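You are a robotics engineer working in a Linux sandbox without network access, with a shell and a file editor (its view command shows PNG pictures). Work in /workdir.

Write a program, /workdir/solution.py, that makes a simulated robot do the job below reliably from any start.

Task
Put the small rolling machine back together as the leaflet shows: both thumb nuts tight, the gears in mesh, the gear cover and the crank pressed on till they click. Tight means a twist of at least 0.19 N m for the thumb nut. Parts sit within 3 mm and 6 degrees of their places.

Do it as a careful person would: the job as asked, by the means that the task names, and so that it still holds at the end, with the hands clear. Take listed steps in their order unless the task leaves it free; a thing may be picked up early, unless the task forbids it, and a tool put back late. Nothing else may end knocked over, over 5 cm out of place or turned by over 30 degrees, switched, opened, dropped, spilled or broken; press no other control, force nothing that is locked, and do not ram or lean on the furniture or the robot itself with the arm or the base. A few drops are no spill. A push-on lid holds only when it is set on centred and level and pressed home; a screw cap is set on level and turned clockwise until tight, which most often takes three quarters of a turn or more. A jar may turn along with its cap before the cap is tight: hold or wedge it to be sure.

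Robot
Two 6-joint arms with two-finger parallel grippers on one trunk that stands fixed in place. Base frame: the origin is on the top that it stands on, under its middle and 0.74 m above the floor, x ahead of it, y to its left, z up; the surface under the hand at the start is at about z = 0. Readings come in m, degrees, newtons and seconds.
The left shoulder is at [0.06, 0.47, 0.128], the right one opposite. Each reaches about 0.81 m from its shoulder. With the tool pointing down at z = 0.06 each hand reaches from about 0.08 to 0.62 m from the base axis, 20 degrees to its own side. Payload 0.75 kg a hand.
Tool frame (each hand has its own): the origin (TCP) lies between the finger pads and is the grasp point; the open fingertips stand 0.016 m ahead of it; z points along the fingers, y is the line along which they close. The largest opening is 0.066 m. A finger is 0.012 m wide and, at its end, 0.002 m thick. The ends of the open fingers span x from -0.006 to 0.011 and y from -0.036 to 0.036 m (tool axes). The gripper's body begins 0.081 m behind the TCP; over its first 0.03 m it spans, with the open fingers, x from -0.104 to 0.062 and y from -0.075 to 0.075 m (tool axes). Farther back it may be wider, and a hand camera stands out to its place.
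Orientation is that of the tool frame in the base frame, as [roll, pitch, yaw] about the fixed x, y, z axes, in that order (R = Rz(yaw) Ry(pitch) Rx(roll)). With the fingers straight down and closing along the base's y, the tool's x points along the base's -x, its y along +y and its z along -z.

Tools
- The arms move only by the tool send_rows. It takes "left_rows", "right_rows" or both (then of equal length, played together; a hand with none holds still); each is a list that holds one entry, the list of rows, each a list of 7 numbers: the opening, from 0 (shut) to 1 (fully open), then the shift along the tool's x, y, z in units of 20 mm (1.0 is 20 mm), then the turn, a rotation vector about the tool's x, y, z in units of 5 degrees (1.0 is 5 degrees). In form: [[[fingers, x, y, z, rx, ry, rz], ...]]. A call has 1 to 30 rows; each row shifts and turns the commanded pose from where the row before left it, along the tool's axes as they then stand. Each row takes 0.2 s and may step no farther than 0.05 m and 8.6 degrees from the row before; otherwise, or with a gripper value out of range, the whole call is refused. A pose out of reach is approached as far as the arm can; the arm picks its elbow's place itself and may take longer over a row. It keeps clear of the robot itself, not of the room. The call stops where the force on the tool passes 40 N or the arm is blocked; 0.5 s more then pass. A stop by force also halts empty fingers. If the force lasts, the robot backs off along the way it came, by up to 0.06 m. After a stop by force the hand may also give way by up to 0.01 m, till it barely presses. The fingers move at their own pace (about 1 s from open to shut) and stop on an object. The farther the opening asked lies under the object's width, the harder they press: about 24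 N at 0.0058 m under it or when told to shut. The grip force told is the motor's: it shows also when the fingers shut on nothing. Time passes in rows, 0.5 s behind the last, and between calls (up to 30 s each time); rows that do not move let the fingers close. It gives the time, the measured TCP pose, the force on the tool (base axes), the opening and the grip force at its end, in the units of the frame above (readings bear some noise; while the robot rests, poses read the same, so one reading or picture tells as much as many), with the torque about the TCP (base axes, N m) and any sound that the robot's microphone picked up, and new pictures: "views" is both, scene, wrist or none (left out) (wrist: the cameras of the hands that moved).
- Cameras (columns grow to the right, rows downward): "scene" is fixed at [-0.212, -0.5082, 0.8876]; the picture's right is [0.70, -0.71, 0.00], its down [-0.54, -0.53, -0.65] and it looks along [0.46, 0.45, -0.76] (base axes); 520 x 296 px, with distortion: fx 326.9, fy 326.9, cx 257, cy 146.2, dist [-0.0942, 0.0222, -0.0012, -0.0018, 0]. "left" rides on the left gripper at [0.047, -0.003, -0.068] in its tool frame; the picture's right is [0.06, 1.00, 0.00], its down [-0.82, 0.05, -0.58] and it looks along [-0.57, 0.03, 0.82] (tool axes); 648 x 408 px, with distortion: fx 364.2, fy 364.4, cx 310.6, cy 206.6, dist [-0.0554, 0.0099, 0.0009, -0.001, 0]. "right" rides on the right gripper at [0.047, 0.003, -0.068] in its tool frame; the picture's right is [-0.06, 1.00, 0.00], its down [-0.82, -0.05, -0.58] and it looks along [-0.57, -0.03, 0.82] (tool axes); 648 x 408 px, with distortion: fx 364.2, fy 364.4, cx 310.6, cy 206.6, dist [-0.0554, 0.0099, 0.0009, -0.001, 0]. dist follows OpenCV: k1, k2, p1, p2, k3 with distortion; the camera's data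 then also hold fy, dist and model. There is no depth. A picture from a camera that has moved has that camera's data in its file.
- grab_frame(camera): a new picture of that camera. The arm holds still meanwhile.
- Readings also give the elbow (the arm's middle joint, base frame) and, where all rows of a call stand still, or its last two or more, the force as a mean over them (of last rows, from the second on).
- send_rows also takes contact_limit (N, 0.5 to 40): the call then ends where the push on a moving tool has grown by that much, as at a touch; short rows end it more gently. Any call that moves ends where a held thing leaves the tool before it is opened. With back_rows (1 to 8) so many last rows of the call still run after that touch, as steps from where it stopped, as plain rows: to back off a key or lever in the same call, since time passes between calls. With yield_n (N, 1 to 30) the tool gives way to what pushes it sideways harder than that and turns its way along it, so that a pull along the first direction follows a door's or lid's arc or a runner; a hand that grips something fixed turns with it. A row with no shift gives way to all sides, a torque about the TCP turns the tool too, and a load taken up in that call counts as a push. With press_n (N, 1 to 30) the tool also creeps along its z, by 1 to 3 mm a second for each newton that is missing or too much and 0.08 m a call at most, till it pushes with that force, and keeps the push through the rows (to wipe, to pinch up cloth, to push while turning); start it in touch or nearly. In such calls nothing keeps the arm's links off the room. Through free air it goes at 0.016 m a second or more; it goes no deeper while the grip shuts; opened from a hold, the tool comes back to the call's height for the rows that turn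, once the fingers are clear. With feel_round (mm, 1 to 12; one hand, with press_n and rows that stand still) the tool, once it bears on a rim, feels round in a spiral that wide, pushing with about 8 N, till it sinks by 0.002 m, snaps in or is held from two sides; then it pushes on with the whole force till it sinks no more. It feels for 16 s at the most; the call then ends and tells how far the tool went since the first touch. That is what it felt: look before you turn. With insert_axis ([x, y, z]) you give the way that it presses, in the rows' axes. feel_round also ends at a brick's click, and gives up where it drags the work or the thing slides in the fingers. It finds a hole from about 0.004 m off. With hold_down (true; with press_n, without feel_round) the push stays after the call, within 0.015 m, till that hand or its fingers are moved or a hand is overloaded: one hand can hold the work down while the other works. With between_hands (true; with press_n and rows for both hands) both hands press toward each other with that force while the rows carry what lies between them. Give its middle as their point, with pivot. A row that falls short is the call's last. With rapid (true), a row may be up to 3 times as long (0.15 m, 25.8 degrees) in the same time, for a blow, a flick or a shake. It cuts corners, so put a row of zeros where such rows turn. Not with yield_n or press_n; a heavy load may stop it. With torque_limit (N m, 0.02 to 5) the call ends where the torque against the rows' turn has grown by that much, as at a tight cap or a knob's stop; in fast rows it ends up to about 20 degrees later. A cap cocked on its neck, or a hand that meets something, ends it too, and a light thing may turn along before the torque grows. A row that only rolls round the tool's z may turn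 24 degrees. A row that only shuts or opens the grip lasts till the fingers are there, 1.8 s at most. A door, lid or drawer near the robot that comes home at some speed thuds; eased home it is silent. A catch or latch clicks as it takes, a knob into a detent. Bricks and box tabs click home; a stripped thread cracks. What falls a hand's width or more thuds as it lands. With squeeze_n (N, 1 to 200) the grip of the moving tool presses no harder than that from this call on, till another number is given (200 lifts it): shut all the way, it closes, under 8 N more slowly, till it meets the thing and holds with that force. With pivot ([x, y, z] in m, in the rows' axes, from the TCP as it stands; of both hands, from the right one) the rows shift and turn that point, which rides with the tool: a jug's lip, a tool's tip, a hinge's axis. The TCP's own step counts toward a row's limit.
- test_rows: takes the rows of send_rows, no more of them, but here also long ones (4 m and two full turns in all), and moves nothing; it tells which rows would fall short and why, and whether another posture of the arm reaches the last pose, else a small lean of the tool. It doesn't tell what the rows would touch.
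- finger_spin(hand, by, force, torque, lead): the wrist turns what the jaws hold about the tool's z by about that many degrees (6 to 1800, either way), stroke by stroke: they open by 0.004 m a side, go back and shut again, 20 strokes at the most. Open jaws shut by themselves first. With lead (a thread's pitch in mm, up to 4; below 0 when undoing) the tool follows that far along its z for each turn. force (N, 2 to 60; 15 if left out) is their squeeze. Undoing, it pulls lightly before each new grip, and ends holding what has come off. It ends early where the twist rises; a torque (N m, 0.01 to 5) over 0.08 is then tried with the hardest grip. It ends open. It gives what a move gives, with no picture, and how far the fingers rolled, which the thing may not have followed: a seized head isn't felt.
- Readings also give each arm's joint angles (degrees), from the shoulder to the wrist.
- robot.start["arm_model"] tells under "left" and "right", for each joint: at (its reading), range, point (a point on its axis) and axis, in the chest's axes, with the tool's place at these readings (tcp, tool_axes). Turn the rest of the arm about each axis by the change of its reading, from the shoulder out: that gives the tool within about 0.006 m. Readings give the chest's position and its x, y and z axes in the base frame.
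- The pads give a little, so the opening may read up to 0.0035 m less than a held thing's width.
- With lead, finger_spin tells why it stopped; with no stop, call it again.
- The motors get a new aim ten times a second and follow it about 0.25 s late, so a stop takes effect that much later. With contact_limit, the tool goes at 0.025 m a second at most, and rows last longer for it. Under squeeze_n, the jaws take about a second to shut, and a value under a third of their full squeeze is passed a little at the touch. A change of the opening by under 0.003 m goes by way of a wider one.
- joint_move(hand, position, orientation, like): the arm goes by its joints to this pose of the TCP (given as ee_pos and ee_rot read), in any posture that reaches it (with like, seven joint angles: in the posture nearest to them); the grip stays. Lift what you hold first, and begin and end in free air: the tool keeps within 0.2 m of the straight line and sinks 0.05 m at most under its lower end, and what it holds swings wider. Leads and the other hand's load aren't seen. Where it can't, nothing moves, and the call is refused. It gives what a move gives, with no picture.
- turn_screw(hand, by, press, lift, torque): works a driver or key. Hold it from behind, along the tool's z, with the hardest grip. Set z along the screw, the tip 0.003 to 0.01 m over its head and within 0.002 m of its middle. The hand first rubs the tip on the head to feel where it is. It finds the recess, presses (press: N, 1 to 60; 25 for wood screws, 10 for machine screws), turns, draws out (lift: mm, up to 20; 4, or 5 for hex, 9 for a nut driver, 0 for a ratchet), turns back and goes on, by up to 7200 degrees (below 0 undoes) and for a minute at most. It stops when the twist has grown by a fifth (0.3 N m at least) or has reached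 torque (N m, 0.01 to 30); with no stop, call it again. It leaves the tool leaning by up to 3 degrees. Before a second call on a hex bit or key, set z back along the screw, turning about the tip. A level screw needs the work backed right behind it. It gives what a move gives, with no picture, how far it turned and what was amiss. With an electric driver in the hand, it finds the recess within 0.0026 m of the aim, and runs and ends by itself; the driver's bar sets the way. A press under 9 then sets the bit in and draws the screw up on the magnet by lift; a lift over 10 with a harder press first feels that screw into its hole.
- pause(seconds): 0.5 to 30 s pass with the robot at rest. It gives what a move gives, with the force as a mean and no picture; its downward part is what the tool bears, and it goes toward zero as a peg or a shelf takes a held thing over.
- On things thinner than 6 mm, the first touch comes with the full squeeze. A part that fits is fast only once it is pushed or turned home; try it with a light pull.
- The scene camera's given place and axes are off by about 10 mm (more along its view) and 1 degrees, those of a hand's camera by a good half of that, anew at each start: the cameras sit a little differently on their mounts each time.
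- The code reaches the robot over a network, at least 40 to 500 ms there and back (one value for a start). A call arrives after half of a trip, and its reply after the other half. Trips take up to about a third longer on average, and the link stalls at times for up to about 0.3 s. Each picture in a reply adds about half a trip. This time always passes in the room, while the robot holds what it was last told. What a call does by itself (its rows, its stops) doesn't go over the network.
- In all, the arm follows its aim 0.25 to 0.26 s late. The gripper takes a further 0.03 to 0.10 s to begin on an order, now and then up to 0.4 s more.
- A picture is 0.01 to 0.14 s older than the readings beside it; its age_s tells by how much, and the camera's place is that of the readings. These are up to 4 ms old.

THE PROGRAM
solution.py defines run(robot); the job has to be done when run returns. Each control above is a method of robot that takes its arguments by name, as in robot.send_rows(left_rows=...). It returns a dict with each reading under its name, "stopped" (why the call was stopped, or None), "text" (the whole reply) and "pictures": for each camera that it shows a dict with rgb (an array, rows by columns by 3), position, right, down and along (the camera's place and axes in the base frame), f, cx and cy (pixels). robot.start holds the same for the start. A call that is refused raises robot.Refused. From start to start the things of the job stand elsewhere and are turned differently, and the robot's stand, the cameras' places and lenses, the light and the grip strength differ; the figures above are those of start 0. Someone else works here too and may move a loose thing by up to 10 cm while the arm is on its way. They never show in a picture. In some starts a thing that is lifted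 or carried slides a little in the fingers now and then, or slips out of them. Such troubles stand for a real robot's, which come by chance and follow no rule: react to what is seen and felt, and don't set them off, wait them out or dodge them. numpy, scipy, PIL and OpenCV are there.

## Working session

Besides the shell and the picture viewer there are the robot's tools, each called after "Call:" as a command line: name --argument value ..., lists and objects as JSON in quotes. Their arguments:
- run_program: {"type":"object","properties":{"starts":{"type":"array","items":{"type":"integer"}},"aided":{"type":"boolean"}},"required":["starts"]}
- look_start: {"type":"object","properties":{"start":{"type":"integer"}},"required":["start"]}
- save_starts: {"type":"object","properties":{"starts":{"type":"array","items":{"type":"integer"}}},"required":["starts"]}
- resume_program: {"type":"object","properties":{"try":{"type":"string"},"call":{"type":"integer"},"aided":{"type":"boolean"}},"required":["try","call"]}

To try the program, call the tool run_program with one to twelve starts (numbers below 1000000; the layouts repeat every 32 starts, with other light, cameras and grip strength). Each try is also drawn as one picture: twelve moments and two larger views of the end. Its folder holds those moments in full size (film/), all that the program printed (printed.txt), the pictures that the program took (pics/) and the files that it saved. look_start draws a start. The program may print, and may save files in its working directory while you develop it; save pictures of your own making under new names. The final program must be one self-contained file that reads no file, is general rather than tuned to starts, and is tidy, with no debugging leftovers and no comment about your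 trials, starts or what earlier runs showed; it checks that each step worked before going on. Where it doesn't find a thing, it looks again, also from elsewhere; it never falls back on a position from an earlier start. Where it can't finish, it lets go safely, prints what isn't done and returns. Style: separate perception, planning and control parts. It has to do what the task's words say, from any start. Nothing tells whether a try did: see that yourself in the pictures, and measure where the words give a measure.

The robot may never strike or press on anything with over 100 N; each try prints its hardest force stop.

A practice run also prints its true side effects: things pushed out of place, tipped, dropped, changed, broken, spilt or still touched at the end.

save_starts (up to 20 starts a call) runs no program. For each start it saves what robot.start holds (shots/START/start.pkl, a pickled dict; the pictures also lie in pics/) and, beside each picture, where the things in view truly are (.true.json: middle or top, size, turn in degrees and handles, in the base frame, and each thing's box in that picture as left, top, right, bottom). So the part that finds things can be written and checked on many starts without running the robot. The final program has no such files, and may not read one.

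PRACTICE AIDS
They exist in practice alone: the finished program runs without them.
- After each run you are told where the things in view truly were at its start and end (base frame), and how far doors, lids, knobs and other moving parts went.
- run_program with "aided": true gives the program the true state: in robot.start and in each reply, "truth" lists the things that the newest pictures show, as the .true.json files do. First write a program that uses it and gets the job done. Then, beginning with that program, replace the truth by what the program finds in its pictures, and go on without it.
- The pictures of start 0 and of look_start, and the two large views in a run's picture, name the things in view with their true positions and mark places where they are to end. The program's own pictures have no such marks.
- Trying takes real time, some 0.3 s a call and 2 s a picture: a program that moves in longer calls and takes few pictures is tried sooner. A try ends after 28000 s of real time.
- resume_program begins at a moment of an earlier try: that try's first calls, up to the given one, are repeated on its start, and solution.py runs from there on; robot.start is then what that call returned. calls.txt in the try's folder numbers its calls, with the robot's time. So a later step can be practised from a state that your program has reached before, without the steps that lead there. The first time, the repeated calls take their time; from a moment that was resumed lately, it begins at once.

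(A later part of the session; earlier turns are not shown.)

```bash
cd /workdir && cat src/d_vision.py
```

```text
# ---------------------------------------------------------------------------
# Perception: fitting a shape to a picture
# ---------------------------------------------------------------------------

LINEAR = ((np.arange(256) / 255) ** 2.2).astype(np.float32)


def sample(image, pixels):
    pixels = np.ascontiguousarray(pixels, np.float32)
    return cv2.remap(image, pixels, None, cv2.INTER_LINEAR, borderMode=cv2.BORDER_REPLICATE)


def edge_channels(gx, gy, weight):
    """Edge directions from colour gradients: two channels regardless of sign, two with it."""
    def total(image):
        return image[..., 0] + image[..., 1] + image[..., 2]
    xx, yy = total(gx * gx), total(gy * gy)
    plain, signed = weight / (xx + yy + 20.0 ** 2), weight / np.sqrt(3 * (xx + yy + 40.0 ** 2))
    return np.dstack([(xx - yy) * plain, 2 * total(gx * gy) * plain, total(gx) * signed, total(gy) * signed])


def balanced(light):
    """A picture with the exposure and the colour cast taken out, by the table that fills much of it."""
    colours = light[::4, ::4].reshape(-1, 3) + 1e-3
    level = max(np.percentile(colours[:, 1], 65), 0.01)
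    casts, cast = np.log(colours[:, ::2] / colours[:, 1:2]) - TABLE_TINT, np.zeros(2)
    for _ in range(2):
        table = np.all(np.abs(casts - cast) < 0.35, 1) & (colours[:, 1] > 0.3 * level)
        cast = np.median(casts[table], 0) if table.mean() > 0.15 else cast
    return light * np.float32(0.25 / level * np.exp([-cast[0], 0, -cast[1]]))


class Picture:
    """A picture in linear light with its lens, and where the camera stood."""

    def __init__(self, data):
        self.rgb = np.asarray(data["rgb"], np.uint8)
        self.light = balanced(cv2.GaussianBlur(LINEAR[self.rgb], (0, 0), 0.6))
        self.size = np.array(self.rgb.shape[1::-1])
        self.focal = np.array([data["f"], data.get("fy", data["f"])])
        self.centre = np.array([data["cx"], data["cy"]])
        self.lens = np.array(data.get("dist", np.zeros(5)), float)
        u, _, v = np.linalg.svd(np.c_[data["right"], data["down"], data["along"]])
        self.pose = pose(u @ v, data["position"])
        self.free = np.zeros(self.rgb.shape[:2], np.float32)
        self.free[3:-3, 3:-3] = 1
        self.joints = None

    def project(self, points):
        """Pixels of points in the camera's frame."""
        depth = np.maximum(points[..., 2], 0.004)
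        x, y = points[..., 0] / depth, points[..., 1] / depth
        r = np.minimum(x * x + y * y, 2)
        k1, k2, p1, p2, k3 = self.lens
        bent = np.stack([x * k + 2 * p1 * x * y + p2 * (r + 2 * x * x),
                         y * k + 2 * p2 * x * y + p1 * (r + 2 * y * y)], -1)
        return bent * self.focal + self.centre

    def pixels(self, points):
        """Pixels of points in the base frame."""
        return self.project(apply(inv(self.pose), points))

    def shows(self, points):
        local = apply(inv(self.pose), np.atleast_2d(points))
        return (sample(self.free, self.project(local)[None])[0] > 0.99) & (local[:, 2] > 0.5 * norm(local))

    def mask_fingers(self, mount, opening):
        outline = np.array([[30, 70, -36], [30, 14, -36], [15.9, 17.4, -20], [8.9, 2.1, 15.5], [8.7, 0, 16],
                            [-1.2, 0, 16], [-25.5, 6.7, -50.3]]) * MM + opening / 2 * Y
        covered = np.zeros(self.free.shape, np.uint8)
        for side in (1, -1):
            pixels = self.project(apply(inv(mount), outline * [1, side, 1]))
            border = self.centre[0] + side * 2000
            polygon = np.vstack([pixels, [[pixels[-1, 0], 900], [border, 900], [border, pixels[0, 1]]]])
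            cv2.fillPoly(covered, [np.clip(polygon, -3000, 3000).astype(np.int32)], 1)
        self.free[cv2.dilate(covered, np.ones((7, 7), np.uint8)) > 0] = 0

    @cached_property
    def colours(self):
        """Where the picture shows bare wood, blue and black."""
        red, green, blue = cv2.split(cv2.GaussianBlur(self.light, (0, 0), 1.0) + 1e-3)
        red, blue = np.log(red / green), np.log(blue / green)
        masks = {"wood": (blue > -1.7) & (blue < -0.4) & (red > -0.25) & (red < 0.5) & (green > 0.03),
                 "blue": (blue > 0.45) & (blue - red > 1.0), "black": (green < 0.07) & (blue > -0.7) & (blue < 0.45)}
        return {name: mask & (self.free > 0) for name, mask in masks.items()}

    def look_up(self, mask, points):
        """For a sheet of points: 1 where they fall on a mask, and 1 where they are in view."""
        local = apply(inv(self.pose), points).astype(np.float32)
        pixels, ahead = self.project(local), local[..., 2] > 0.5 * norm(local)
        return sample(np.float32(mask), pixels) * ahead, sample(self.free, pixels) * ahead

    @lru_cache(6)
    def edge_map(self, blur):
        if blur:
            return cv2.GaussianBlur(self.edge_map(0), (0, 0), blur) * np.float32(np.hypot(1, blur / 1.5))
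        tone = np.sqrt(self.light) * 255
        return edge_channels(cv2.Sobel(tone, -1, 1, 0) / 4, cv2.Sobel(tone, -1, 0, 1) / 4, self.free)

    def find_edges(self, pixels, normals, signs, reach):
        """How far along its normal each pixel is from the likeliest edge, and that edge's strength."""
        half = np.ceil(reach.max()) + 2
        steps = np.arange(-half - 1, half + 1.1, 0.5)
        along = normals[:, ::-1] * [1, -1]
        line = pixels[:, None] + steps[None, :, None] * normals[:, None]
        light = sum(sample(self.light, line + k * along[:, None]) for k in (-1, 0, 1)) / 3
        tone = np.sqrt(light) * 255
        change, steps = tone[:, 4:] - tone[:, :-4], steps[2:-2]
        strength = norm(change) * (change.sum(2) * signs[:, None] >= 0)
        peaks = np.zeros_like(strength)
        peaks[:, 1:-1] = strength[:, 1:-1] * (strength[:, 1:-1] >= np.maximum(strength[:, :-2], strength[:, 2:]))
        liking = np.minimum(peaks, 50 + 0.1 * peaks) * np.exp(-(steps / reach[:, None]) ** 2)
        liking *= np.abs(steps) <= reach[:, None] + 0.25
        rows, best = np.arange(len(pixels)), liking.argmax(1)
        slope = norm(light[:, 4:] - light[:, :-4])
        near = np.clip(best[:, None] + np.arange(-2, 3), 1, len(steps) - 2)
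        top = near[rows, slope[rows[:, None], near].argmax(1)]
        a, b, c = slope[rows, top - 1], slope[rows, top], slope[rows, top + 1]
        offset = steps[top] + 0.5 * np.clip(0.5 * (a - c) / np.minimum(a - 2 * b + c, -1e-9), -1, 1)
        return offset, peaks[rows, best] * (liking[rows, best] > 0)


@dataclass
class Fit:
    pose: np.ndarray        # of the thing, in the base frame
    information: np.ndarray  # what the edges tell of a twist in the thing's frame
    spread: np.ndarray      # root of the twist's covariance afterwards
    support: float          # share of the edge points in view that lie on an edge
    count: int              # edge points in view
    evidence: float = 0.0   # length of outline that lies on an edge, less the length that does not


def spread_about(pivot, *values):
    """Root of a twist's covariance: so many mm along, and degrees about, axes through a pivot."""
    T = pivot if np.ndim(pivot) == 2 else pose(p=pivot)
    R, p = T[:3, :3], T[:3, 3]
    return np.block([[R, np.cross(p, R.T).T], [np.zeros((3, 3)), R]]) * sigmas(*values)


def visible_edges(picture, shape, T, others):
    eye = picture.pose[:3, 3]
    own_eye = apply(inv(T), eye)
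    points, tangents, signs = shape.edges(own_eye)
    seen = ~shape.hides(points, own_eye, -0.35 * MM)
    for other in others:
        seen &= ~other.hides(apply(T, points), eye)
    return points[seen], tangents[seen], signs[seen]


def linearise(picture, T, points, tangents):
    """Pixels, edge normals, and how a twist of the thing moves each pixel along its normal."""
    to_camera = inv(picture.pose) @ T
    pixels = picture.project(apply(to_camera, points))
    moves = np.stack([picture.project(apply(to_camera, points + 1e-5 * e)) - pixels for e in (X, Y, Z)], 1) / 1e-5
    along = unit(np.einsum("nk,nkc->nc", tangents, moves))
    normals = along[:, ::-1] * [-1, 1]
    slopes = np.einsum("nkc,nc->nk", moves, normals)
    return pixels, normals, np.hstack([slopes, np.cross(points, slopes)])


def search(picture, shape, T, spread, others):
    """The best pose within the spread, by annealing a cloud of poses on the edge map."""
    rng = np.random.default_rng(0)
    points, tangents, signs = visible_edges(picture, shape, T, others)
    near = norm((picture.pixels(apply(T, points)) - picture.centre) / picture.size) < 0.8
    chosen = rng.permutation(np.flatnonzero(near))[:220]
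    if len(chosen) < 8:
        return np.zeros(spread.shape[1])
    points, tangents, signs = points[chosen], tangents[chosen], signs[chosen]
    _, normals, J = linearise(picture, T, points, tangents)
    J = J @ spread
    wobble = np.sqrt(np.mean((J * J).sum(1)))
    if wobble < 0.7:
        return np.zeros(spread.shape[1])
    nx, ny = normals.T
    plain = signs == 0
    wanted = np.c_[(nx * nx - ny * ny) * plain, 2 * nx * ny * plain, nx * signs, ny * signs].astype(np.float32)
    to_camera = inv(picture.pose) @ T

    def scores(cloud, blur):
        twists = cloud @ spread.T
        R = (to_camera[:3, :3] @ Rotation.from_rotvec(twists[:, 3:]).as_matrix()).astype(np.float32)
        moved = points.astype(np.float32) @ R.transpose(0, 2, 1)
        moved += apply(to_camera, twists[:, :3])[:, None].astype(np.float32)
        found = np.einsum("snc,nc->sn", sample(picture.edge_map(blur), picture.project(moved)), wanted)
        return np.minimum(found, 0.9).mean(1) - 0.003 * (cloud * cloud).sum(1)

    blurs = [b for b in (8, 4, 2) if b < wobble / 2] + [1, 1]
    cloud = rng.normal(size=(3000 if wobble > 4 else 800, spread.shape[1])) * 1.2
    cloud[0] = 0
    for blur in blurs:
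        root = np.linalg.cholesky(np.linalg.inv(np.eye(J.shape[1]) + J.T @ J / len(J) / (0.6 * blur) ** 2))
        for keep in (40, 15):
            elite = cloud[np.argsort(-scores(cloud, blur))[:keep]]
            cloud = np.vstack([elite, np.repeat(elite, 400 // keep, 0)])
            cloud[keep:] += rng.normal(size=cloud[keep:].shape) @ root.T * rng.uniform(0.2, 1, (len(cloud) - keep, 1))
    return cloud[np.argmax(scores(cloud, 1))]


def locate(picture, shape, guess, spread, others=()):
    """Fit a shape to a picture, from a guess of its pose and the spread of that guess."""
    k = spread.shape[1]
    z = search(picture, shape, guess, spread, others)
    for reach in (3.0, 2.0, 1.5, 1.5):
        T = guess @ twist(spread @ z)
        points, tangents, signs = visible_edges(picture, shape, T, others)
        seen = picture.shows(apply(T, points)) if len(points) else np.zeros(0, bool)
        if seen.sum() < 8:
            return Fit(guess, np.zeros((6, 6)), spread, 0.0, int(seen.sum()))
        pixels, normals, J = linearise(picture, T, points[seen], tangents[seen])
        offset, strength = picture.find_edges(pixels, normals, signs[seen], np.full(len(pixels), reach))
        share = np.clip(cKDTree(pixels).query(pixels, 2)[0][:, 1] / 1.5, 0.05, 1)
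        trust = share * strength ** 2 / (strength ** 2 + 14.0 ** 2) / 0.45 ** 2
        A, step = J @ spread, np.zeros(k)
        for _ in range(5):
            miss = offset - A @ step
            weight = trust / (1 + (miss / (0.35 * reach)) ** 2) ** 2
            H = A.T @ (A * weight[:, None]) + np.eye(k)
            step = np.linalg.solve(H, A.T @ (weight * offset) - z)
        z = z + step
    hits = (np.abs(miss) < 0.9) * np.minimum(strength / 16, 1)
    after = spread @ np.linalg.cholesky(np.linalg.inv(H))
    return Fit(guess @ twist(spread @ z), J.T @ (J * weight[:, None]), after, share @ hits / share.sum(), len(pixels),
               share @ (1.5 * hits - 0.5))


def track(picture, shape, guess, tight, wide, others=()):
    """Fit a shape that has most likely stayed where it was, but may have moved."""
    best = locate(picture, shape, guess, tight, others)
    for _ in range(3):
        moved = locate(picture, shape, best.pose, wide, others)
        if moved.evidence < best.evidence + 0.08 * abs(best.evidence) + 3:
            break
        best = moved
    return best


def doubt_left(picture, thing, spread, point, others):
    """How far sideways a point of a thing would still be in doubt after a fit, and from how many edge points."""
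    points, tangents, _ = visible_edges(picture, thing.shape, thing.pose, others)
    seen = picture.shows(apply(thing.pose, points)) if len(points) else []
    if np.sum(seen) >= 8:
        A = linearise(picture, thing.pose, points[seen], tangents[seen])[2] @ spread / 1.5
        spread = spread @ np.linalg.cholesky(np.linalg.inv(A.T @ A + np.eye(A.shape[1])))
    return np.linalg.norm((spread[:3].T + np.cross(spread[3:].T, point))[:, :2]), np.sum(seen)


# ---------------------------------------------------------------------------
# Perception: calibrating a hand's camera and its arm
# ---------------------------------------------------------------------------

def fit_mount(shots, mount):
    """How the camera sits on the hand, from (picture, opening) pairs that show the fingers."""
    tool = inv(mount)
    spread = spread_about(mount, 5, 5, 7, 0.5, 0.5, 0.5)
    support = []
    for picture, opening in shots:
        picture.pose = np.eye(4)
        fit = locate(picture, finger_shape(opening), tool, spread)
        support.append(fit.support)
        if fit.support > 0.7:
            tool, spread = fit.pose, fit.spread
    if max(support) <= 0.7:
        raise Trouble("the hand's camera does not show its fingers")
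    return inv(tool)


class Calibration:
    """Joint offsets, sag and camera mount of an arm, from views of one thing on the table."""

    PRIOR = np.r_[np.array([1.5, 0.35, 0.35, 3, 3, 4, 0.2, 0.2, 0.3]) * DEG,
                  sigmas(0.5, 0.15, 0.4, 0.1, 0.3, 0.2), sigmas(30, 30, 0.3, 0.02, 0.02, 10)]
    SCATTER = np.diag(sigmas(0.25, 0.25, 0.25, 0.06, 0.06, 0.06) ** 2)

    def __init__(self, chain, mount, landmark):
        self.chain, self.first_mount, self.first_landmark = chain, mount, landmark
        self.x = np.r_[chain.offsets, chain.sag, np.zeros(12)]
        self.root = np.diag(self.PRIOR)
        self.views, self.misses = [], []

    @property
    def agreeing(self):
        """How many views the calibration explains."""
        return np.sum(np.less(self.misses, 60))

    def mount(self, x=None):
        return twist((self.x if x is None else x)[9:15]) @ self.first_mount

    def landmark(self, x=None):
        return self.first_landmark @ twist((self.x if x is None else x)[15:])

    def seen_from(self, q, x):
        return inv(self.chain.forward(q + self.chain.slack(q, x[:6], x[6:9])) @ self.mount(x)) @ self.landmark(x)

    def miss(self, q, seen, x):
        D = inv(seen) @ self.seen_from(q, x)
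        return np.r_[D[:3, 3], rotvec(D[:3, :3])]

    def slopes(self, q, seen):
        here = self.miss(q, seen, self.x)
        return np.array([self.miss(q, seen, self.x + e) - here for e in 1e-6 * np.eye(len(self.x))]).T / 1e-6

    def spread(self, q):
        """How far off the landmark may appear from these joints."""
        A = self.slopes(q, self.seen_from(q, self.x)) @ self.root
        return np.linalg.cholesky(2 * A @ A.T + 9 * self.SCATTER)

    def take_in(self, picture, shape):
        """Learn from a picture of the landmark; tells whether it shows the landmark well."""
        guess, q = self.landmark(), picture.joints
        spreads = [spread_about(inv(guess) @ picture.pose, 10, 10, 8, 2.5, 2.5, 4)] + [self.spread(q)] * bool(self.views)
        # A wide search can settle on the outline with the lean still wrong, so a second one turns about the top face.
        leaning = spread_about(shape.points[0] * Z, 1.5, 1.5, 4, 3, 3, 1)
        fit = max((track(picture, shape, locate(picture, shape, guess, spread).pose, leaning, leaning)
                   for spread in spreads), key=lambda fit: fit.evidence)
        if fit.support > 0.75:
            self.add(q, inv(picture.pose) @ fit.pose, fit.information)
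        return fit.support > 0.75

    def add(self, q, seen, information):
        covariance = np.linalg.inv(information + np.eye(6)) + self.SCATTER
        self.views.append((q, seen, np.linalg.inv(np.linalg.cholesky(covariance))))
        for _ in range(4):
            H, b, self.misses = np.diag(self.PRIOR ** -2), self.x / self.PRIOR ** 2, []
            for joints, found, whiten in self.views:
                r, A = whiten @ self.miss(joints, found, self.x), whiten @ self.slopes(joints, found)
                self.misses.append(r @ r)
                weight = 1 / (1 + r @ r / 30) if len(self.views) > 3 else 1
                H, b = H + weight * A.T @ A, b + weight * A.T @ r
            self.x = self.x - np.linalg.solve(H, b)
        self.root = np.linalg.cholesky(np.linalg.inv(H))
        self.chain.offsets, self.chain.sag = self.x[:6], self.x[6:9]
```

```bash
cd /workdir && cat src/h_grasp.py
```

```text
# ---------------------------------------------------------------------------
# Planning: grips that suit both where a part waits and where it goes
# ---------------------------------------------------------------------------

PAD = np.array([1.0, 0.0, 9.0]) * MM
TIP_ENDS, TIP_ROOM = (np.array([[back, 0, 16], [9.5, 0, 16]]) * MM for back in (-2, -5))
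TILTS = np.array([0] + [sign * tilt for tilt in (9, 18, 24, 30, 36, 42, 48, 54, *range(60, 180, 6)) for sign in (1, -1)]) * DEG
STEEPEST, SPARE, RELEASE = 61 * DEG, 12 * MM, 9 * MM


@dataclass
class Grip:
    pinch: Pinch
    tool: np.ndarray         # in the part's frame
    symmetry: np.ndarray     # the turn of the waiting part's frame that this is meant for


def tool_on(pinch, turn, tilt, pad):
    return pose(rot(turn * DEG), pinch.middle * MM * Z) @ tool_frame((0, 0, 0), 0, tilt) @ shift(-pad * MM, 0, -PAD[2])


def raised(tool, up, least, ends=TIP_ENDS):
    """A tool moved up as far as it takes for its fingertips to be at a height."""
    return pose(p=up * max(0, least - (apply(tool, ends) @ up).min())) @ tool


def over_ground(tool, thing):
    """A grip on a thing, moved up so that the fingertips clear what the thing rests on."""
    ground = thing.heights[0] * (thing.heights[0] > 16 * MM and thing.shape is not PLATE)
    return raised(tool, thing.pose[2, :3], ground + MM - thing.pose[2, 3])


def hand_on(pinch):
    """The room that a hand takes as it holds a part and lets go of it."""
    return hand_shape(pinch.width, RELEASE / MM)


def clearing(thing, tool):
    """How far a tool rises from a thing until it is clear of it."""
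    return thing.heights[1] - apply(tool, TIP_ROOM)[:, 2].min() + 14 * MM


def way_up(tool):
    """The steepest way along which the fingers slide off what they hold."""
    return unit(Z - tool[2, 1] * tool[:3, 1])


def attitude_cost(tool):
    """A cost for a tool that does not point straight down, or does not close level."""
    tilt, slope = np.pi - lean_of(tool), np.pi / 2 - arc(abs(tool[2, 1]))
    return tilt + 3 * slope if tilt < STEEPEST and slope < 35 * DEG else np.inf


def column_cost(space, T, rise, wanted):
    """The cost of moving the tool up and down over a pose."""
    joints = [space.chain.joints_for(pose(p=h * way_up(T)) @ T) for h in (0, rise / 2, rise)]
    if any(q is None for q in joints) or np.abs(joints[0] - joints[-1]).max() > 70 * DEG:
        return np.inf
    least = np.inf
    for q in joints:
        least = min(least, space.gap(q, table=False))
        if least < 0.5 * MM:
            return np.inf
    return max(map(strain, joints)) + 3 * max(0, 1 - least / wanted) ** 2


def softness(chain, T):
    """A cost for fine work far out, where the arm gives way."""
    return (norm((T[:3, 3] - chain.shoulder)[:2]) / 0.52) ** 6


def place_options(space, shape, tool, goal):
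    """(cost, pose) of a gripped part at its goal, in all its like-looking turns, the best first."""
    options = []
    for fall in goal.falls:
        for T in (shift(z=fall) @ goal.pose @ spin for spin in shape.spins):
            if attitude_cost(T @ tool) < np.inf and abs((T @ tool)[2, 1]) < 0.2:
                rise = max(goal.rise - fall, clearing(Thing(shape, T), T @ tool))
                options.append((column_cost(space, T @ tool, rise, 6 * MM) + fall / 0.02, T))
        if any(cost < 3 for cost, _ in options):
            break
    return sorted((option for option in options if option[0] < np.inf), key=lambda option: option[0])


def passes(shape, pinch, tool, up):
    """Whether the hand gets down to a grip without meeting other portions of the part."""
    skin = apply(inv(tool), np.vstack([shape.skin - h * up for h in (0, 0.01, 0.025)]))
    return hand_shape(pinch.width + 4).distance(skin).min() > -0.5 * MM


class GripPlanner:
    """Finds the grips with which one arm can carry one part from berth to berth, unlike the tool poses that failed."""

    def __init__(self, space, shape, failed=()):
        self.shape, self.chain, self.failed, self.known = shape, space.chain, failed, {}
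        self.spaces = {pinch: space.with_hand(hand_on(pinch)) for pinch in PINCHES[shape]}
        self.tools = [(pinch, tilt, tool_on(pinch, turn, tilt, pad)) for pinch in PINCHES[shape]
                      for turn in pinch.turns for tilt in TILTS for pad in pinch.pads]

    def drafts(self, source, goal):
        """(cost of the attitudes, pinch, tool, symmetries at the source) of the grips worth a closer look."""
        shape = self.shape
        for pinch, tilt, tool in self.tools:
            end = min((goal.pose @ spin for spin in shape.spins[::len(shape.spins) // 2 or 1]),
                      key=lambda T: attitude_cost(T @ tool))
            if attitude_cost(end @ tool) == np.inf or abs((end @ tool)[2, 1]) > 0.2:
                continue
            starts = [(attitude_cost(source.pose @ turn @ tool), turn) for turn in shape.symmetries]
            least = min(cost for cost, _ in starts)
            if least < np.inf:
                tool = raised(tool, Z, pinch.tips * MM, TIP_ROOM) if lean_of(end) < 10 * DEG else tool
                blind = 8 * min(-tilt, 0.6) ** 2 * (tilt < 0 and (is_tall(shape) or shape is PLATE))
                yield (least + attitude_cost(end @ tool) + blind + 0.5 * PINCHES[shape].index(pinch), pinch,
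                       over_ground(tool, Thing(shape, end)), [(cost - least, turn) for cost, turn in starts if cost < least + 0.7])

    def dislike(self, T):
        return sum(3 * np.exp(-norm(untwist(inv(other) @ T) / sigmas(30, 30, 30, 25, 25, 25)) ** 2) for other in self.failed)

    def cost_at(self, goal, pinch, tool):
        key = goal, pinch, tool.round(4).tobytes()
            self.known[key] = min([cost for cost, _ in place_options(self.spaces[pinch], self.shape, tool, goal)] + [np.inf])

    def plan(self, source, goal, most=np.inf):
        """(cost, grip) of the best grip; the cost is endless if there is none for less than the most."""
        best, least = None, most
        reach = softness(self.chain, goal.pose) + 0.45 * softness(self.chain, source.pose)
        for fixed, pinch, draft, starts in sorted(self.drafts(source, goal), key=lambda draft: draft[0]):
            if reach + fixed > least:
                break
            options = []
            for extra, turn in starts:
                part = Thing(self.shape, source.pose @ turn)
                tool = over_ground(draft, part)
                rise = max(source.rise, clearing(part, part.pose @ tool))
                extra += self.dislike(part.pose @ tool) + column_cost(self.spaces[pinch], part.pose @ tool, rise, 10 * MM)
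                options.append((extra, tool, turn))
            cost, tool, turn = min(options, key=lambda option: option[0])
            if reach + fixed + cost < least and passes(self.shape, pinch, tool, (source.pose @ turn)[2, :3]):
                cost += reach + fixed + self.cost_at(goal, pinch, tool)
                if cost < least:
                    best, least = Grip(pinch, tool, turn), cost
        return (least, best) if best else (np.inf, None)


def table_berths(room, shape, rest, farness):
    """Berths on free table in which a part rests like this, at up to six places, the least far first."""
    spots = sheet_of(np.arange(0.11, 0.45, 0.02), np.arange(-0.26, 0.45, 0.02)).reshape(-1, 3)
    yaws = np.arange(0, 2 * np.pi if lean_of(rest) > DEG else shape.period or DEG, 30 * DEG)
    turned_rests = [upright((0, 0, 0), yaw) @ rest for yaw in yaws]
    gaps = np.array([room(spots[:, None] + apply(T, shape.skin[::2])).min(1) for T in turned_rests]).T
    costs = np.array([farness(pose(p=spot)) for spot in spots]) + 2 * np.maximum(0, 1 - gaps.max(1) / 0.04) ** 2
    for _ in range(6):
        k = costs.argmin()
        yield [Berth(pose(p=spots[k]) @ T) for T, gap in zip(turned_rests, gaps[k]) if gap > 10 * MM]
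        costs[norm(spots - spots[k]) < 0.05] = np.inf


def plan_relay(planners, source, goal, room):
    """(cost, index of the planner, berth) for laying a part where, and as, it can be gripped better.

    A berth from which no grip leads to the goal will do if the part lies nearer to upright in it.
    """
    shape, best = planners[0].shape, (np.inf, 0, None)
    angle, fallen, _ = nearest_rest(Thing(shape, source.pose))
    takers = sorted(planners, key=lambda planner: softness(planner.chain, goal.pose))

    def farness(T):
        return softness(takers[0].chain, T) + min(softness(planner.chain, T) + softness(planner.chain, source.pose)
                                                  for planner in planners)

    for index, rest in enumerate(resting(shape)[:max(fallen + 1, 2)]):
        wobble = {LONG_ROLLER: 6, SHORT_ROLLER: 6, WIPER: 5, TUBE: 1}.get(shape, 0) if index == 0 else 0.5
        if not any(planners[0].drafts(source, Berth(rest))):
            continue
        for tried, berths in enumerate(table_berths(room, shape, rest, farness)):
            if best[0] < wobble + 2.5 + 0.6 * tried + np.pi * (fallen > 0):
                break
            for berth in berths:
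                onward = min(best[0] - wobble, 20 + 5 * index + farness(berth.pose) if index < fallen or angle > 5 * DEG else np.inf)
                for taker in takers:
                    onward = min(onward, taker.plan(berth, goal, onward)[0])
                for k, giver in enumerate(planners):
                    if wobble + onward < best[0]:
                        cost = wobble + onward + giver.plan(source, berth, best[0] - wobble - onward)[0]
                        best = (cost, k, berth) if cost < best[0] else best
    return best


def plan_inspection(space, preview, machine, spread, point, hover):
    """Lookouts from which the camera sees the machine past the load, each with its height over the hover."""
    home, options, given = space.chain.joints_for(hover), [], []
    if home is None:
        raise Trouble("the machine is out of reach")
    offsets = [np.zeros(3)] + [r * np.array([np.cos(a), np.sin(a), 0])
                               for r in (0.03, 0.05, 0.08, 0.12, 0.17) for a in (np.arange(8) * np.pi / 4)]
    for rise, offset in itertools.product((0, 0.025, 0.055), offsets):
        T = pose(p=machine.pose[:3, :3] @ offset + rise * Z) @ hover
        q = space.chain.joints_for(T)
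        if q is not None and np.abs(q - home).max() < 50 * DEG:
            doubt, count = doubt_left(preview(q), machine, spread, point, [Thing(space.load.shape, T @ space.load.pose)])
            cost = doubt / (0.25 * MM) + 3 * max(0, 1 - count / 90) + (norm(offset) + rise) / 0.08 + strain(q)
            options.append((cost + 2 * (space.load.shape is WIPER and abs(offset[1]) < 0.02), T, rise))
    for cost, T, rise in sorted(options, key=lambda option: option[0]):
        if any(norm(T[:3, 3] - other) < 0.05 for other in given):
            continue
        joints = [space.chain.joints_for(blend(T, shift(z=rise) @ hover, t)) for t in np.arange(7) / 6]
        if all(q is not None and space.gap(q) > wanted * MM for q, wanted in zip(joints, (6, 2, 1, 0, 0, -0.5, -0.5))):
            say("inspection", (T - hover)[:3, 3] / MM @ machine.pose[:3, :3], "cost %.2f" % cost)  #dev
            given.append(T[:3, 3])
            yield T, rise
    yield hover, 0.0


def plan_stroke(space, nut):
    """(cost, grips) for the longest clockwise turn of a nut; the grips are in the nut's frame."""
    best = np.inf, None
    turns = np.arange(0, -360, -15)
    for tilt in TILTS[np.abs(TILTS) < 50 * DEG]:
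        fixed = 3 * abs(tilt) + softness(space.chain, nut)
        if best[0] < fixed + 1:
            break
        grips = [raised(tool_on(PINCHES[NUT][0], turn * Z, tilt, 0), Z, 9.5 * MM, TIP_ROOM) for turn in turns]
        joints = [space.chain.joints_for(nut @ grip) for grip in grips]
        free = [q is not None and np.all(np.minimum(q - Chain.LOW, Chain.HIGH - q) > 2 * DEG)
                and space.gap(q) > 2.5 * MM for q in joints]
        for first in np.flatnonzero(free):
            run = [first]
            while len(run) < 23 and free[(run[-1] + 1) % 24] \
                    and np.abs(joints[(run[-1] + 1) % 24] - joints[run[-1]]).max() < 45 * DEG:
                run.append((run[-1] + 1) % 24)
            cost = fixed + 20 / max(len(run) - 1, 0.01)
            if len(run) > 4 and cost < best[0] and column_cost(space, nut @ grips[first], 0.035, 6 * MM) < np.inf:
                best = cost, [grips[k] for k in run]
    return best


def plan_nudge(space, machine, side):
    """(cost, poses) on which shut fingertips reach in beside a wiper that leans outward and push it upright."""
    best = np.inf, None
    for yaw, tilt, height in itertools.product((90, -90, 75, -75, 105, -105), (35, -35, 45, -45, 60, -60, 75, -75), (80, 62)):
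        face = np.sign(yaw * tilt)
        T = tool_frame((0, 0, 0), yaw * DEG, tilt * DEG) @ shift(-(8.7 if tilt > 0 else -1.2) * MM, 0, -16 * MM)
        poses = [machine @ pose(p=np.array([side * (SLOT_X + x), face * y, height]) * MM) @ T
                 for x, y in ((12, 55), (12, 6), (4.3, 6))]
        joints = [space.chain.joints_for(T) for T in poses]
        if all(q is not None and space.gap(q) > gap * MM for q, gap in zip(joints, (10, 1, -4))):
            cost = max(map(strain, joints)) + softness(space.chain, machine) + (abs(tilt) + abs(abs(yaw) - 90) * 3 - height) / 90
            best = min(best, (cost, poses), key=lambda option: option[0])
    return best
```

```bash
cd /workdir && grep -h "loc .* see thumb nut" runs/050_*/log.txt | awk '{print $7}' | sort -n | awk '{a[NR]=$1} END{print NR, a[1],a[2],a[3],a[5],a[int(NR*.1)],a[int(NR/2)]}'; grep -h "loc .* see thumb nut" runs/050_*/log.txt | tr -d '[]' | awk '{d=sqrt($9*$9+$10*$10); print d}' | sort -n | tail -8 | tr '\n' ' '; grep -A75 "STATE step 9" runs/050_start28/log.txt | grep -v "trk\|hover\|PECK\|plans\| on " | cut -c1-200 | tail -42
```

```text
190 0.54 0.55 0.57 0.6 0.64 0.71
1.9105 1.94165 2.01246 2.10238 2.14009 2.24722 2.66271 5.37122 454    nut at [243.95  67.72 147.76]
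456    loc 98 see thumb nut 0.72 107 [-0.1  0.1  0.   0.   0.   0. ]
456    nut at [243.96  67.87 147.78]
459   stroke 330 {'torque_limit': 0.15}  [-0.07 -0.06  0.05] [-1.1  1.6 -1.5] 0.0228
463    loc 99 see thumb nut 0.7 102 [ 0.3 -0.1 -0.9 -0.   0.  -0. ]
463    nut at [243.94  67.6  146.85]
468   stroke 330 {'torque_limit': 0.15}  [-0.05 -0.14  0.08] [ 0.   2.  -5.4] 0.0228
472    loc 100 see thumb nut 0.76 106 [ 0.1 -0.3 -1.1  0.   0.  -0. ]
472    nut at [243.75  67.41 145.79]
475   stroke 330 {'torque_limit': 0.15}  [-0.03  0.05  0.05] [ 1.  -1.6  0.4] 0.0228
479    loc 101 see thumb nut 0.68 107 [-0.1 -0.4 -0.7  0.   0.  -0. ]
479    nut at [243.32  67.33 145.13]
482   stroke 330 {'torque_limit': 0.15}  [-0.04 -0.03  0.09] [ 1.8 -3.7  0.2] 0.0228
486    loc 102 see thumb nut 0.7 105 [-0.3 -1.3 -0.9 -0.   0.  -0. ]
486    nut at [242.05  67.08 144.21]
492   stroke 330 {'torque_limit': 0.15}  [0.02 0.   0.06] [-1.2  1.5  0.3] 0.0228
496    loc 103 see thumb nut 0.75 106 [-0.5  0.2 -0.9  0.   0.  -0. ]
496    nut at [242.03  67.62 143.31]
499   stroke 330 {'torque_limit': 0.15}  [ 0.16 -0.1   0.06] [-0.4 -1.5  0.7] 0.0228
503    loc 104 see thumb nut 0.69 107 [-0.1 -0.7 -0.8 -0.   0.  -0. ]
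503    nut at [241.3   67.47 142.52]
508    # send_rows stopped in row 5 (left hand): the torque grew by the amount asked; the commanded pose is now the measured one
508   stroke 254 {'torque_limit': 0.15} stopped in row 5 (left hand): the torque grew by t [ 0.02  0.   -0.24] [0.1 1.2 0. ] 0.0228
512    loc 105 see thumb nut 0.77 106 [ 0.3 -0.1 -0.8  0.   0.   0. ]
512    nut at [241.29  67.2  141.75]
518    # send_rows stopped in row 3 (left hand): the torque grew by the amount asked; the commanded pose is now the measured one
518   stroke 3 {'torque_limit': 0.22} stopped in row 3 (left hand): the torque grew by t [ 0.09  0.11 -0.14] [-0.1 -0.7  1. ] 0.023
521    loc 106 see thumb nut 0.72 104 [-0.2 -0.1 -0.3  0.   0.  -0. ]
521    nut at [241.12  67.4  141.71]
523    # send_rows stopped in row 3 (left hand): the torque grew by the amount asked; the commanded pose is now the measured one
523   stroke 2 {'torque_limit': 0.22} stopped in row 3 (left hand): the torque grew by t [ 0.06  0.07 -0.17] [ 0.  -0.7  1.1] 0.023
526    loc 107 see thumb nut 0.72 106 [ 0.   0.1 -0.3  0.   0.   0. ]
526    nut at [241.21  67.41 141.67]
528   stroke 27 {}  [-0.09 -0.08  0.22] [-2.5  3.4  0.6] 0.0238
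531 STATE step 10 thumb nut clock 971 wall 1095 cpu 64
534 retook aim [-1.31 -0.65  1.51  1.26 -0.59 -1.02] [-0.58 -0.5   0.6   0.35 -0.01 -0.43]
536    loc 108 sees thumb nut 0.74 108 [-2.   0.6 -0.4  0.   0.1  0. ]
539    loc 109 sees thumb nut 0.8 105 [ 0.5  0.4  0.8  0.  -0.   0. ]
543 pick right thumb nut tilt 18 lean 0 [ 1.   -0.25  1.61  0.13  0.65 -0.13] open 0.0228 31.7 [-1.8 -1.4  0.6]
554 put right thumb nut tilt 19 lean 0 [109.9   -0.46   8.3 ]
559    loc 112 sees thumb nut 0.91 110 [-3.3  5.1  0.7  0.   0.   0. ]
562    loc 113 sees thumb nut 0.71 103 [-0.3  0.5 -0.1  0.1  0.1  0. ]
```

```bash
cd /workdir && cat src/e_scan.py
```

```text
# ---------------------------------------------------------------------------
# Perception: finding things anywhere on the table
# ---------------------------------------------------------------------------

def sheet_of(xs, ys):
    """A grid of points on the table."""
    return np.stack(np.meshgrid(xs, ys, [0.0], indexing="ij"), -1)[:, :, 0]


class Overhead:
    """A picture's edges as they would lie on level planes, to slide outlines over."""

    CELL, LAYER, HALF, MARGIN = 1.5 * MM, 4 * MM, 190, 80

    def __init__(self, picture):
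        self.picture = picture
        eye, along = picture.pose[:3, 3], picture.pose[:3, 2]
        self.grid = sheet_of(*(eye + 0.8 * eye[2] * along)[:2, None] + np.arange(-self.HALF, self.HALF) * self.CELL)
        wood, seen = (cv2.blur(image, (101, 101)) for image in picture.look_up(picture.colours["wood"], self.grid))
        self.on_table = wood > 0.2 * seen + 0.02
        self.tone = cv2.GaussianBlur(np.sqrt(picture.light) * 255, (0, 0), 0.5)

    @lru_cache(10)
    def layer(self, level):
        points = apply(inv(self.picture.pose), self.grid + level * self.LAYER * Z).astype(np.float32)
        pixels = self.picture.project(points)
        free = cv2.erode(sample(self.picture.free, pixels), np.ones((3, 3))) > 0.99
        tone = sample(self.tone, pixels)
        gy, gx = cv2.Sobel(tone, -1, 1, 0) / 4, cv2.Sobel(tone, -1, 0, 1) / 4
        return edge_channels(gx, gy, 1.0), free

    @lru_cache(100)
    def answer(self, level, sector, signed):
        """How well each cell fits an edge whose normal lies in a sector of 15 degrees, in hundredths."""
        channels, free = self.layer(level)
        angle, first = (sector * 15 * DEG, 2) if signed else (sector * 30 * DEG, 0)
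        fit = np.float32(np.cos(angle)) * channels[..., first] + np.float32(np.sin(angle)) * channels[..., first + 1]
        fit = cv2.blur(cv2.dilate(100 * fit * np.abs(fit), np.ones((3, 3))), (2, 2), anchor=(0, 0))
        return np.pad(np.where(free, fit, 25).astype(np.int16), self.MARGIN)

    def candidates(self, shape, rest, most):
        """(score, pose) where the outline of a thing that rests like this fits best."""
        points, normals, signs = outline(shape, rest)
        middle = (points.min(0) + points.max(0)) / 2 * [1, 1, 0]
        period = shape.period if lean_of(rest) < DEG else 2 * np.pi
        n = int(period * norm((points - middle)[:, :2]).max() / (4 * MM)) + 1
        size = 2 * self.HALF
        best, turns = np.full((size, size), -9999, np.int16), np.zeros((size, size))
        for yaw in np.arange(n) * period / n:
            cells = np.rint((points - middle) @ rot(-yaw * Z) / [self.CELL, self.CELL, self.LAYER]).astype(int)
            sectors = np.rint((normals + yaw) / (15 * DEG)).astype(int) % np.where(signs, 24, 12)
            total = np.zeros((size, size), np.int16)
            for (i, j, level), sector, sign in zip(cells + [self.MARGIN, self.MARGIN, 0], sectors, signs):
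                total += self.answer(level, sector, sign != 0)[i:i + size, j:j + size]
            turns[total > best] = yaw
            best = np.maximum(best, total)
        best, found = best * self.on_table, []
        for _ in range(most):
            i, j = np.unravel_index(best.argmax(), best.shape)
            found.append((best[i, j] / len(points) / 100, upright(self.grid[i, j], turns[i, j]) @ pose(p=-middle) @ rest))
            best[max(i - 10, 0):i + 11, max(j - 10, 0):j + 11] = 0
        return found


def outline(shape, rest, most=64):
    """Points, directions of the normals and signs of the level edges that a resting thing shows from above."""
    eye = apply(inv(rest), 5 * Z)
    points, tangents, signs = shape.edges(eye)
    hidden = sum(shape.hides(points, apply(inv(rest), [np.cos(a), np.sin(a), 2]), -0.35 * MM) for a in range(6))
    hidden[len(shape.facing(eye).points):] = 0
    keep = np.flatnonzero((np.abs(tangents @ rest[2, :3]) < 0.3) & (hidden < 2))
    keep = keep[np.unique(np.linspace(0, len(keep) - 1, most).astype(int))]
    tangents = tangents[keep] @ rest[:3, :3].T
    return apply(rest, points[keep]), np.arctan2(-tangents[:, 0], tangents[:, 1]), signs[keep]


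def silhouette(picture, things):
    """The pixels that these things cover."""
    inside = np.zeros(picture.free.shape, np.uint8)
    for thing in things:
        for solid in thing.shape.solid_corners:
            corners = apply(inv(picture.pose) @ thing.pose, solid)
            if np.all(corners[:, 2] > 0.3 * norm(corners)):
                cv2.fillConvexPoly(inside, cv2.convexHull(np.rint(picture.project(corners)).astype(np.int32)), 1)
    return inside


def stands_free(picture, thing, known):
    """Whether a thing is mostly in view, with bare wood or known things round it."""
    if picture.shows(apply(thing.pose, thing.shape.points)).mean() < 0.6:
        return False
    gap = cv2.distanceTransform(1 - silhouette(picture, [thing]), cv2.DIST_L2, 3)
    gap *= norm(thing.middle - picture.pose[:3, 3]) / picture.focal[0]
    band = (gap > 4 * MM) & (gap < 12 * MM) & (silhouette(picture, known) == 0)
    return picture.colours["wood"][band].sum() >= 0.35 * picture.free[band].sum()


def has_its_tint(picture, thing):
    if thing.shape not in TINTS:
        return True
    inside = silhouette(picture, [thing]) * picture.free > 0
    red, green, blue = np.median(picture.light[inside], 0) + 1e-3 if inside.any() else np.ones(3)
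    tint = np.array(TINTS[thing.shape])
    return np.all(np.abs(np.log([red / green, blue / green, green / 0.25]) - tint) < [0.4, 0.5, 1.0] + 0.4 * np.abs(tint))


def is_new(thing, known):
    """Whether a thing takes other room than the known things do."""
    skin = thing.skin[::3]
    return all(np.mean(other.distance(skin) < 1.5 * MM) < 0.5 for other in known)


def on_top(thing, way, known):
    """A thing raised along a way until it is out of the known things; None if that is far."""
    sight, skin = way / way[2], thing.skin[::3]
    known = [other for other in known if other.distance(skin).min() < 0.03]
    for height in np.arange(0, 0.045, 2 * MM):
        if all(np.mean(other.distance(skin + height * sight) < -MM) < 0.03 for other in known):
            return Thing(thing.shape, pose(p=height * sight) @ thing.pose)
    return None


def rest_spread(shape, T, across, up=1.5, lean=0.4, turn=3):
    """The spread of a resting thing whose place is known to so many mm."""
    thing = Thing(shape, T)
    turn = 0 if shape.period == 0 and lean_of(T) < DEG else 8 if shape is GEAR else turn
    return spread_about(inv(T) @ pose(p=[*thing.middle[:2], thing.heights[0]]), across, across, up, lean, lean, turn)


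def loose_spread(thing, eye):
    """The spread of a thing whose outline was matched as if on the table; it may lie on another, or lean on it."""
    sight = unit(eye - thing.middle)
    across = unit(np.cross(sight, X))
    pivot = inv(thing.pose) @ pose(np.c_[across, np.cross(sight, across), sight], thing.middle)
    turn = 3 + 4 * MM / thing.shape.size / DEG
    return spread_about(pivot, 2.5, 2.5, 9, turn + 3, turn + 3, turn)


def sightings(overhead, shape, rest, spread_of, known=(), least=0.62):
    """Fits of the things of one shape that a picture seems to show, apart from known things."""
    picture, fits = overhead.picture, []
    for score, T in overhead.candidates(shape, rest, 3 if shape.corners.max() > 0.03 else 6):
        near = [other for other in known if other.distance(T[:3, 3]) < 0.25]
        thing = on_top(Thing(shape, T), picture.pose[:3, 3] - T[:3, 3], near) if score > 0.3 else None
        if thing is None or not stands_free(picture, thing, near):
            continue
        fit = locate(picture, shape, thing.pose, spread_of(thing), near)
        thing.pose = fit.pose
        if fit.support > least and is_new(thing, near) and has_its_tint(picture, thing):
            fits.append(fit)
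    return fits


class Search:
    """Gathers the sightings of the parts as they are laid out from many pictures and weighs them."""

    SURE, LIKELY = 0.55, 0.12

    def __init__(self):
        self.hunches = []

    def add(self, picture):
        overhead, sure = Overhead(picture), self.found(self.SURE)
        for shape in self.missing(self.SURE):
            for fit in sightings(overhead, shape, laid_out(shape), lambda thing: rest_spread(shape, thing.pose, 2.5), sure):
                thing, merit = Thing(shape, flat(fit.pose) @ laid_out(shape)), fit.support - 0.6
                if abs((fit.pose - thing.pose)[2, 3]) < 6 * MM:
                    self.hunches.append((thing, merit, merit / norm(thing.middle - picture.pose[:3, 3]) ** 2))

    def found(self, least=LIKELY):
        """The things that were seen well enough, no two in one place and no more than there are."""
        def total(thing):
            return sum(merit for other, merit, _ in self.hunches
                       if other.shape is thing.shape and norm(other.middle - thing.middle) < 15 * MM)

        chosen = []
        for thing, _, quality in sorted(self.hunches, key=lambda hunch: (-round(total(hunch[0]), 6), -hunch[2])):
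            room = sum(other.shape is thing.shape for other in chosen) < LOOSE[thing.shape]
            if room and total(thing) >= least and all(other.distance(thing.middle) > 5 * MM for other in chosen):
                chosen.append(thing)
        return chosen

    def missing(self, least=LIKELY):
        shapes = [thing.shape for thing in self.found(least)]
        return [shape for shape, count in LOOSE.items() if shapes.count(shape) < count]


def column_map(pictures, shape, grid, known=()):
    """For each cell of a grid, how much of the column over it has the colour of a wiper or a tube."""
    hits, seen = 0, 3
    for picture in pictures:
        alike = silhouette(picture, [thing for thing in known if thing.shape in (shape, MAST, FOOT)])
        mask = picture.colours["blue" if shape is WIPER else "black"] & (cv2.dilate(alike, np.ones((7, 7))) == 0)
        for z in (0.035, 0.06, 0.085, 0.108):
            hit, shown = picture.look_up(mask, grid + z * Z)
            hits, seen = hits + hit, seen + shown
    return hits / seen


def standing(pictures, shape, near, known):
    """Poses in which a wiper or a tube may stand on end within 0.2 m of a place."""
    if shape in (WIPER, TUBE):
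        grid = sheet_of(*near[:2, None] + np.arange(-80, 81) * 2.5 * MM)
        columns = cv2.blur(column_map(pictures, shape, grid, known), (2, 2))
        for _ in range(2):
            place = grid.reshape(-1, 3)[columns.argmax()]
            if columns.max() > 0.2:
                yield from (upright(place, yaw) for yaw in np.arange(0, shape.period or 1, 30 * DEG))
            columns *= norm(grid - place) > 18 * MM


def turned(thing):
    """Poses in which a thing rests at the same place, but another way up or round."""
    centre, heading = thing.shape.skin.mean(0), yaw_to(thing.pose[:, 2])
    for rest in resting(thing.shape):
        for yaw in np.arange(0, 2 * np.pi if lean_of(rest) > DEG else thing.shape.period or 1, 30 * DEG):
            T = upright((0, 0, 0), heading + yaw) @ rest
            yield pose(p=(apply(thing.pose, centre) - apply(T, centre)) * [1, 1, 0]) @ T


def resting_fits(picture, shape, guesses, known):
    """Fits of a thing that rests level, on the table or on a known thing, at about these poses."""
    things = [on_top(Thing(shape, T), Z, known) for T in guesses]
    return [locate(picture, shape, thing.pose, rest_spread(shape, thing.pose, 5, 2, 1.5, 10), known)
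            for thing in things if thing]


def hunches(picture, shape, known):
    """Fits of what in a picture may be a lost thing, which can lie any way up."""
    overhead, eye = Overhead(picture), picture.pose[:3, 3]
    fits = [fit for rest in resting(shape)
            for fit in sightings(overhead, shape, rest, lambda thing: loose_spread(thing, eye), known, 0.4)]
    ends = resting_fits(picture, shape, standing([picture], shape, overhead.grid.mean((0, 1)), known), known)
    return fits + [fit for fit in ends if fit.support > 0.4 and is_new(Thing(shape, fit.pose), known)]


def identify(pictures, thing, known):
    """(support, pose) of what fits all the pictures best, at about the place of a hunch."""
    shape, known = thing.shape, [other for other in known if other.distance(thing.middle) < 0.3]
    slack = spread_about(shape.bounds.mean(0), 0.7, 0.7, 0.7, 0.7, 0.7, 0.7)

    def confirm(fit):
        chain = [fit]
        for picture in pictures * 2:
            spread = np.linalg.cholesky(4 * chain[-1].spread @ chain[-1].spread.T + slack @ slack.T)
            chain.append(locate(picture, shape, chain[-1].pose, spread, known))
        seen = [fit for fit in chain[-len(pictures):] if fit.count > 15]
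        found = Thing(shape, chain[-1].pose)
        if len(seen) < 2 or not is_new(found, known) or found.heights[0] < -7 * MM:
            return -np.inf, 0, fit.pose
        return sum(fit.evidence for fit in seen), np.mean([fit.support for fit in seen]), seen[-1].pose

    def best_of(fits, most):
        return [confirm(fit) for fit in sorted(fits, key=lambda fit: -fit.evidence)[:most]]

    results = [(-np.inf, 0, thing.pose)]
    for picture in pictures:
        results += best_of([fit for fit in hunches(picture, shape, known)
                            if norm(Thing(shape, fit.pose).middle - thing.middle) < 0.03 + shape.size / 2], 3)
    guesses = list(turned(Thing(shape, max(results, key=lambda result: result[0])[2])))
    guesses += standing(pictures, shape, thing.middle, known)
    for picture in pictures:
        results += best_of(resting_fits(picture, shape, guesses, known), 3)
    return max(results, key=lambda result: result[0])[1:]


def rack_guesses(pictures, racked):
    """Likely poses of the rack, from where blue wipers and black tubes stand."""
    cell, margin = 3 * MM, 30
    grid = sheet_of(np.arange(-0.1, 0.65, cell), np.arange(-0.3, 0.7, cell))
    columns = {shape: np.pad(cv2.dilate(column_map(pictures, shape, grid), np.ones((3, 3))), margin)
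               for shape in (WIPER, TUBE)}
    guesses = []
    for yaw in np.arange(0, 360, 2) * DEG:
        total = 0
        for shape, place in racked:
            if shape in columns:
                i, j = np.rint(rot(yaw * Z) @ place * MM / cell).astype(int)[:2] + margin
                total = total + columns[shape][i:i + grid.shape[0], j:j + grid.shape[1]] * (1 + (shape is WIPER))
        guesses.append((np.max(total), upright(grid.reshape(-1, 3)[np.argmax(total)], yaw)))
    chosen = []
    for _, T in sorted(guesses, key=lambda guess: -guess[0]):
        if all(abs(wrap(yaw_of(T) - yaw_of(other))) > 20 * DEG for other in chosen):
            chosen.append(T)
    return chosen[:3]


class TableMap:
    """Where the pictures have shown bare table, and what follows for wall, leaflets and clutter."""

    CELL = 4 * MM
    XS, YS = np.arange(-0.2, 0.8, CELL), np.arange(-0.8, 0.8, CELL)
    NEAREST_LEAFLET, NEAREST_WALL = 0.41, 0.57

    def __init__(self):
        self.grid = sheet_of(self.XS, self.YS)
        self.wood, self.seen = np.zeros((2,) + self.grid.shape[:2])

    def add(self, picture, things):
        wood, seen = picture.look_up(picture.colours["wood"], self.grid)
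        eye = picture.pose[:3, 3]
        seen *= norm(self.grid - eye) < 0.52
        cells = seen > 0
        for thing in things:
            seen[cells] *= ~thing.hides(self.grid[cells], eye)
        self.wood += wood * seen
        self.seen += seen

    def covered(self, things, margin):
        """The cells under things or within a margin of them."""
        image = np.zeros(self.wood.shape, np.uint8)
        for thing in things:
            cells = (apply(thing.pose, thing.shape.corners)[:, 1::-1] - [self.YS[0], self.XS[0]]) / self.CELL
            cv2.fillConvexPoly(image, cv2.convexHull(np.rint(cells).astype(np.int32)), 1)
        return cv2.distanceTransform(1 - image, cv2.DIST_L2, 3) * self.CELL <= margin

    def clear(self, things):
        """Count the places of these things as table: they are allowed for as things."""
        cells = self.covered(things, 16 * MM)
        self.wood[cells] = self.seen[cells] = 1

    @property
    def bare(self):
        return self.wood > 0.4 * self.seen + 0.3

    def wall(self):
        """How far to the left the table is known to reach."""
        bare = cv2.morphologyEx(self.bare.astype(np.uint8), cv2.MORPH_OPEN, np.ones((5, 5)))
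        rows = bare[(self.XS > 0.15) & (self.XS < 0.6)].sum(0) >= 15
        return max(self.NEAREST_WALL, self.YS[rows].max(initial=0))

    def leaflet_front(self):
        """For each y, the x at which a leaflet may begin."""
        bare = cv2.morphologyEx(self.bare.astype(np.uint8), cv2.MORPH_OPEN, np.ones((5, 5)))
        bare[self.XS < self.NEAREST_LEAFLET] = 1
        blocked = cv2.dilate(bare, np.ones((12, 1)), anchor=(0, 0)) == 0
        blocked[-1] = True
        return self.XS[blocked.argmax(0)]

    def obstacles(self):
        """Points on the leaning leaflets, and over whatever else is not bare table."""
        front = self.leaflet_front()
        foot = np.c_[cv2.erode(front[None], np.ones((1, 3)))[0], self.YS, 0 * front][::3]
        leaflets = [foot + z * np.array([LEAFLET_LEAN, 0, 1]) for z in np.linspace(0, LEAFLET_HEIGHT, 15)]
        strange = cv2.erode(((self.seen > 0.5) & ~self.bare).astype(np.uint8), np.ones((2, 2))) > 0
        strange &= (self.XS[:, None] < front - 0.01) & (self.XS[:, None] > 0.0) & (self.YS < -0.25)
        low = self.grid[::2, ::2][strange[::2, ::2]]
        far = sheet_of(np.arange(0.17, 0.45, 0.025), np.arange(-0.8, -0.42, 0.025)).reshape(-1, 3)
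        return np.vstack(leaflets + [low + z * Z for z in (0.015, 0.04)] + [far + z * Z for z in (0.07, 0.115)])

    def room(self, things):
        """A function that tells how much bare table there is round the places under points."""
        free = (self.bare & ~self.covered(things, 0)).astype(np.uint8)
        room = cv2.distanceTransform(cv2.morphologyEx(free, cv2.MORPH_CLOSE, np.ones((2, 2))), cv2.DIST_L2, 3)
        return lambda points: self.CELL * sample(room, (points[..., 1::-1] - [self.YS[0], self.XS[0]]) / self.CELL)
```

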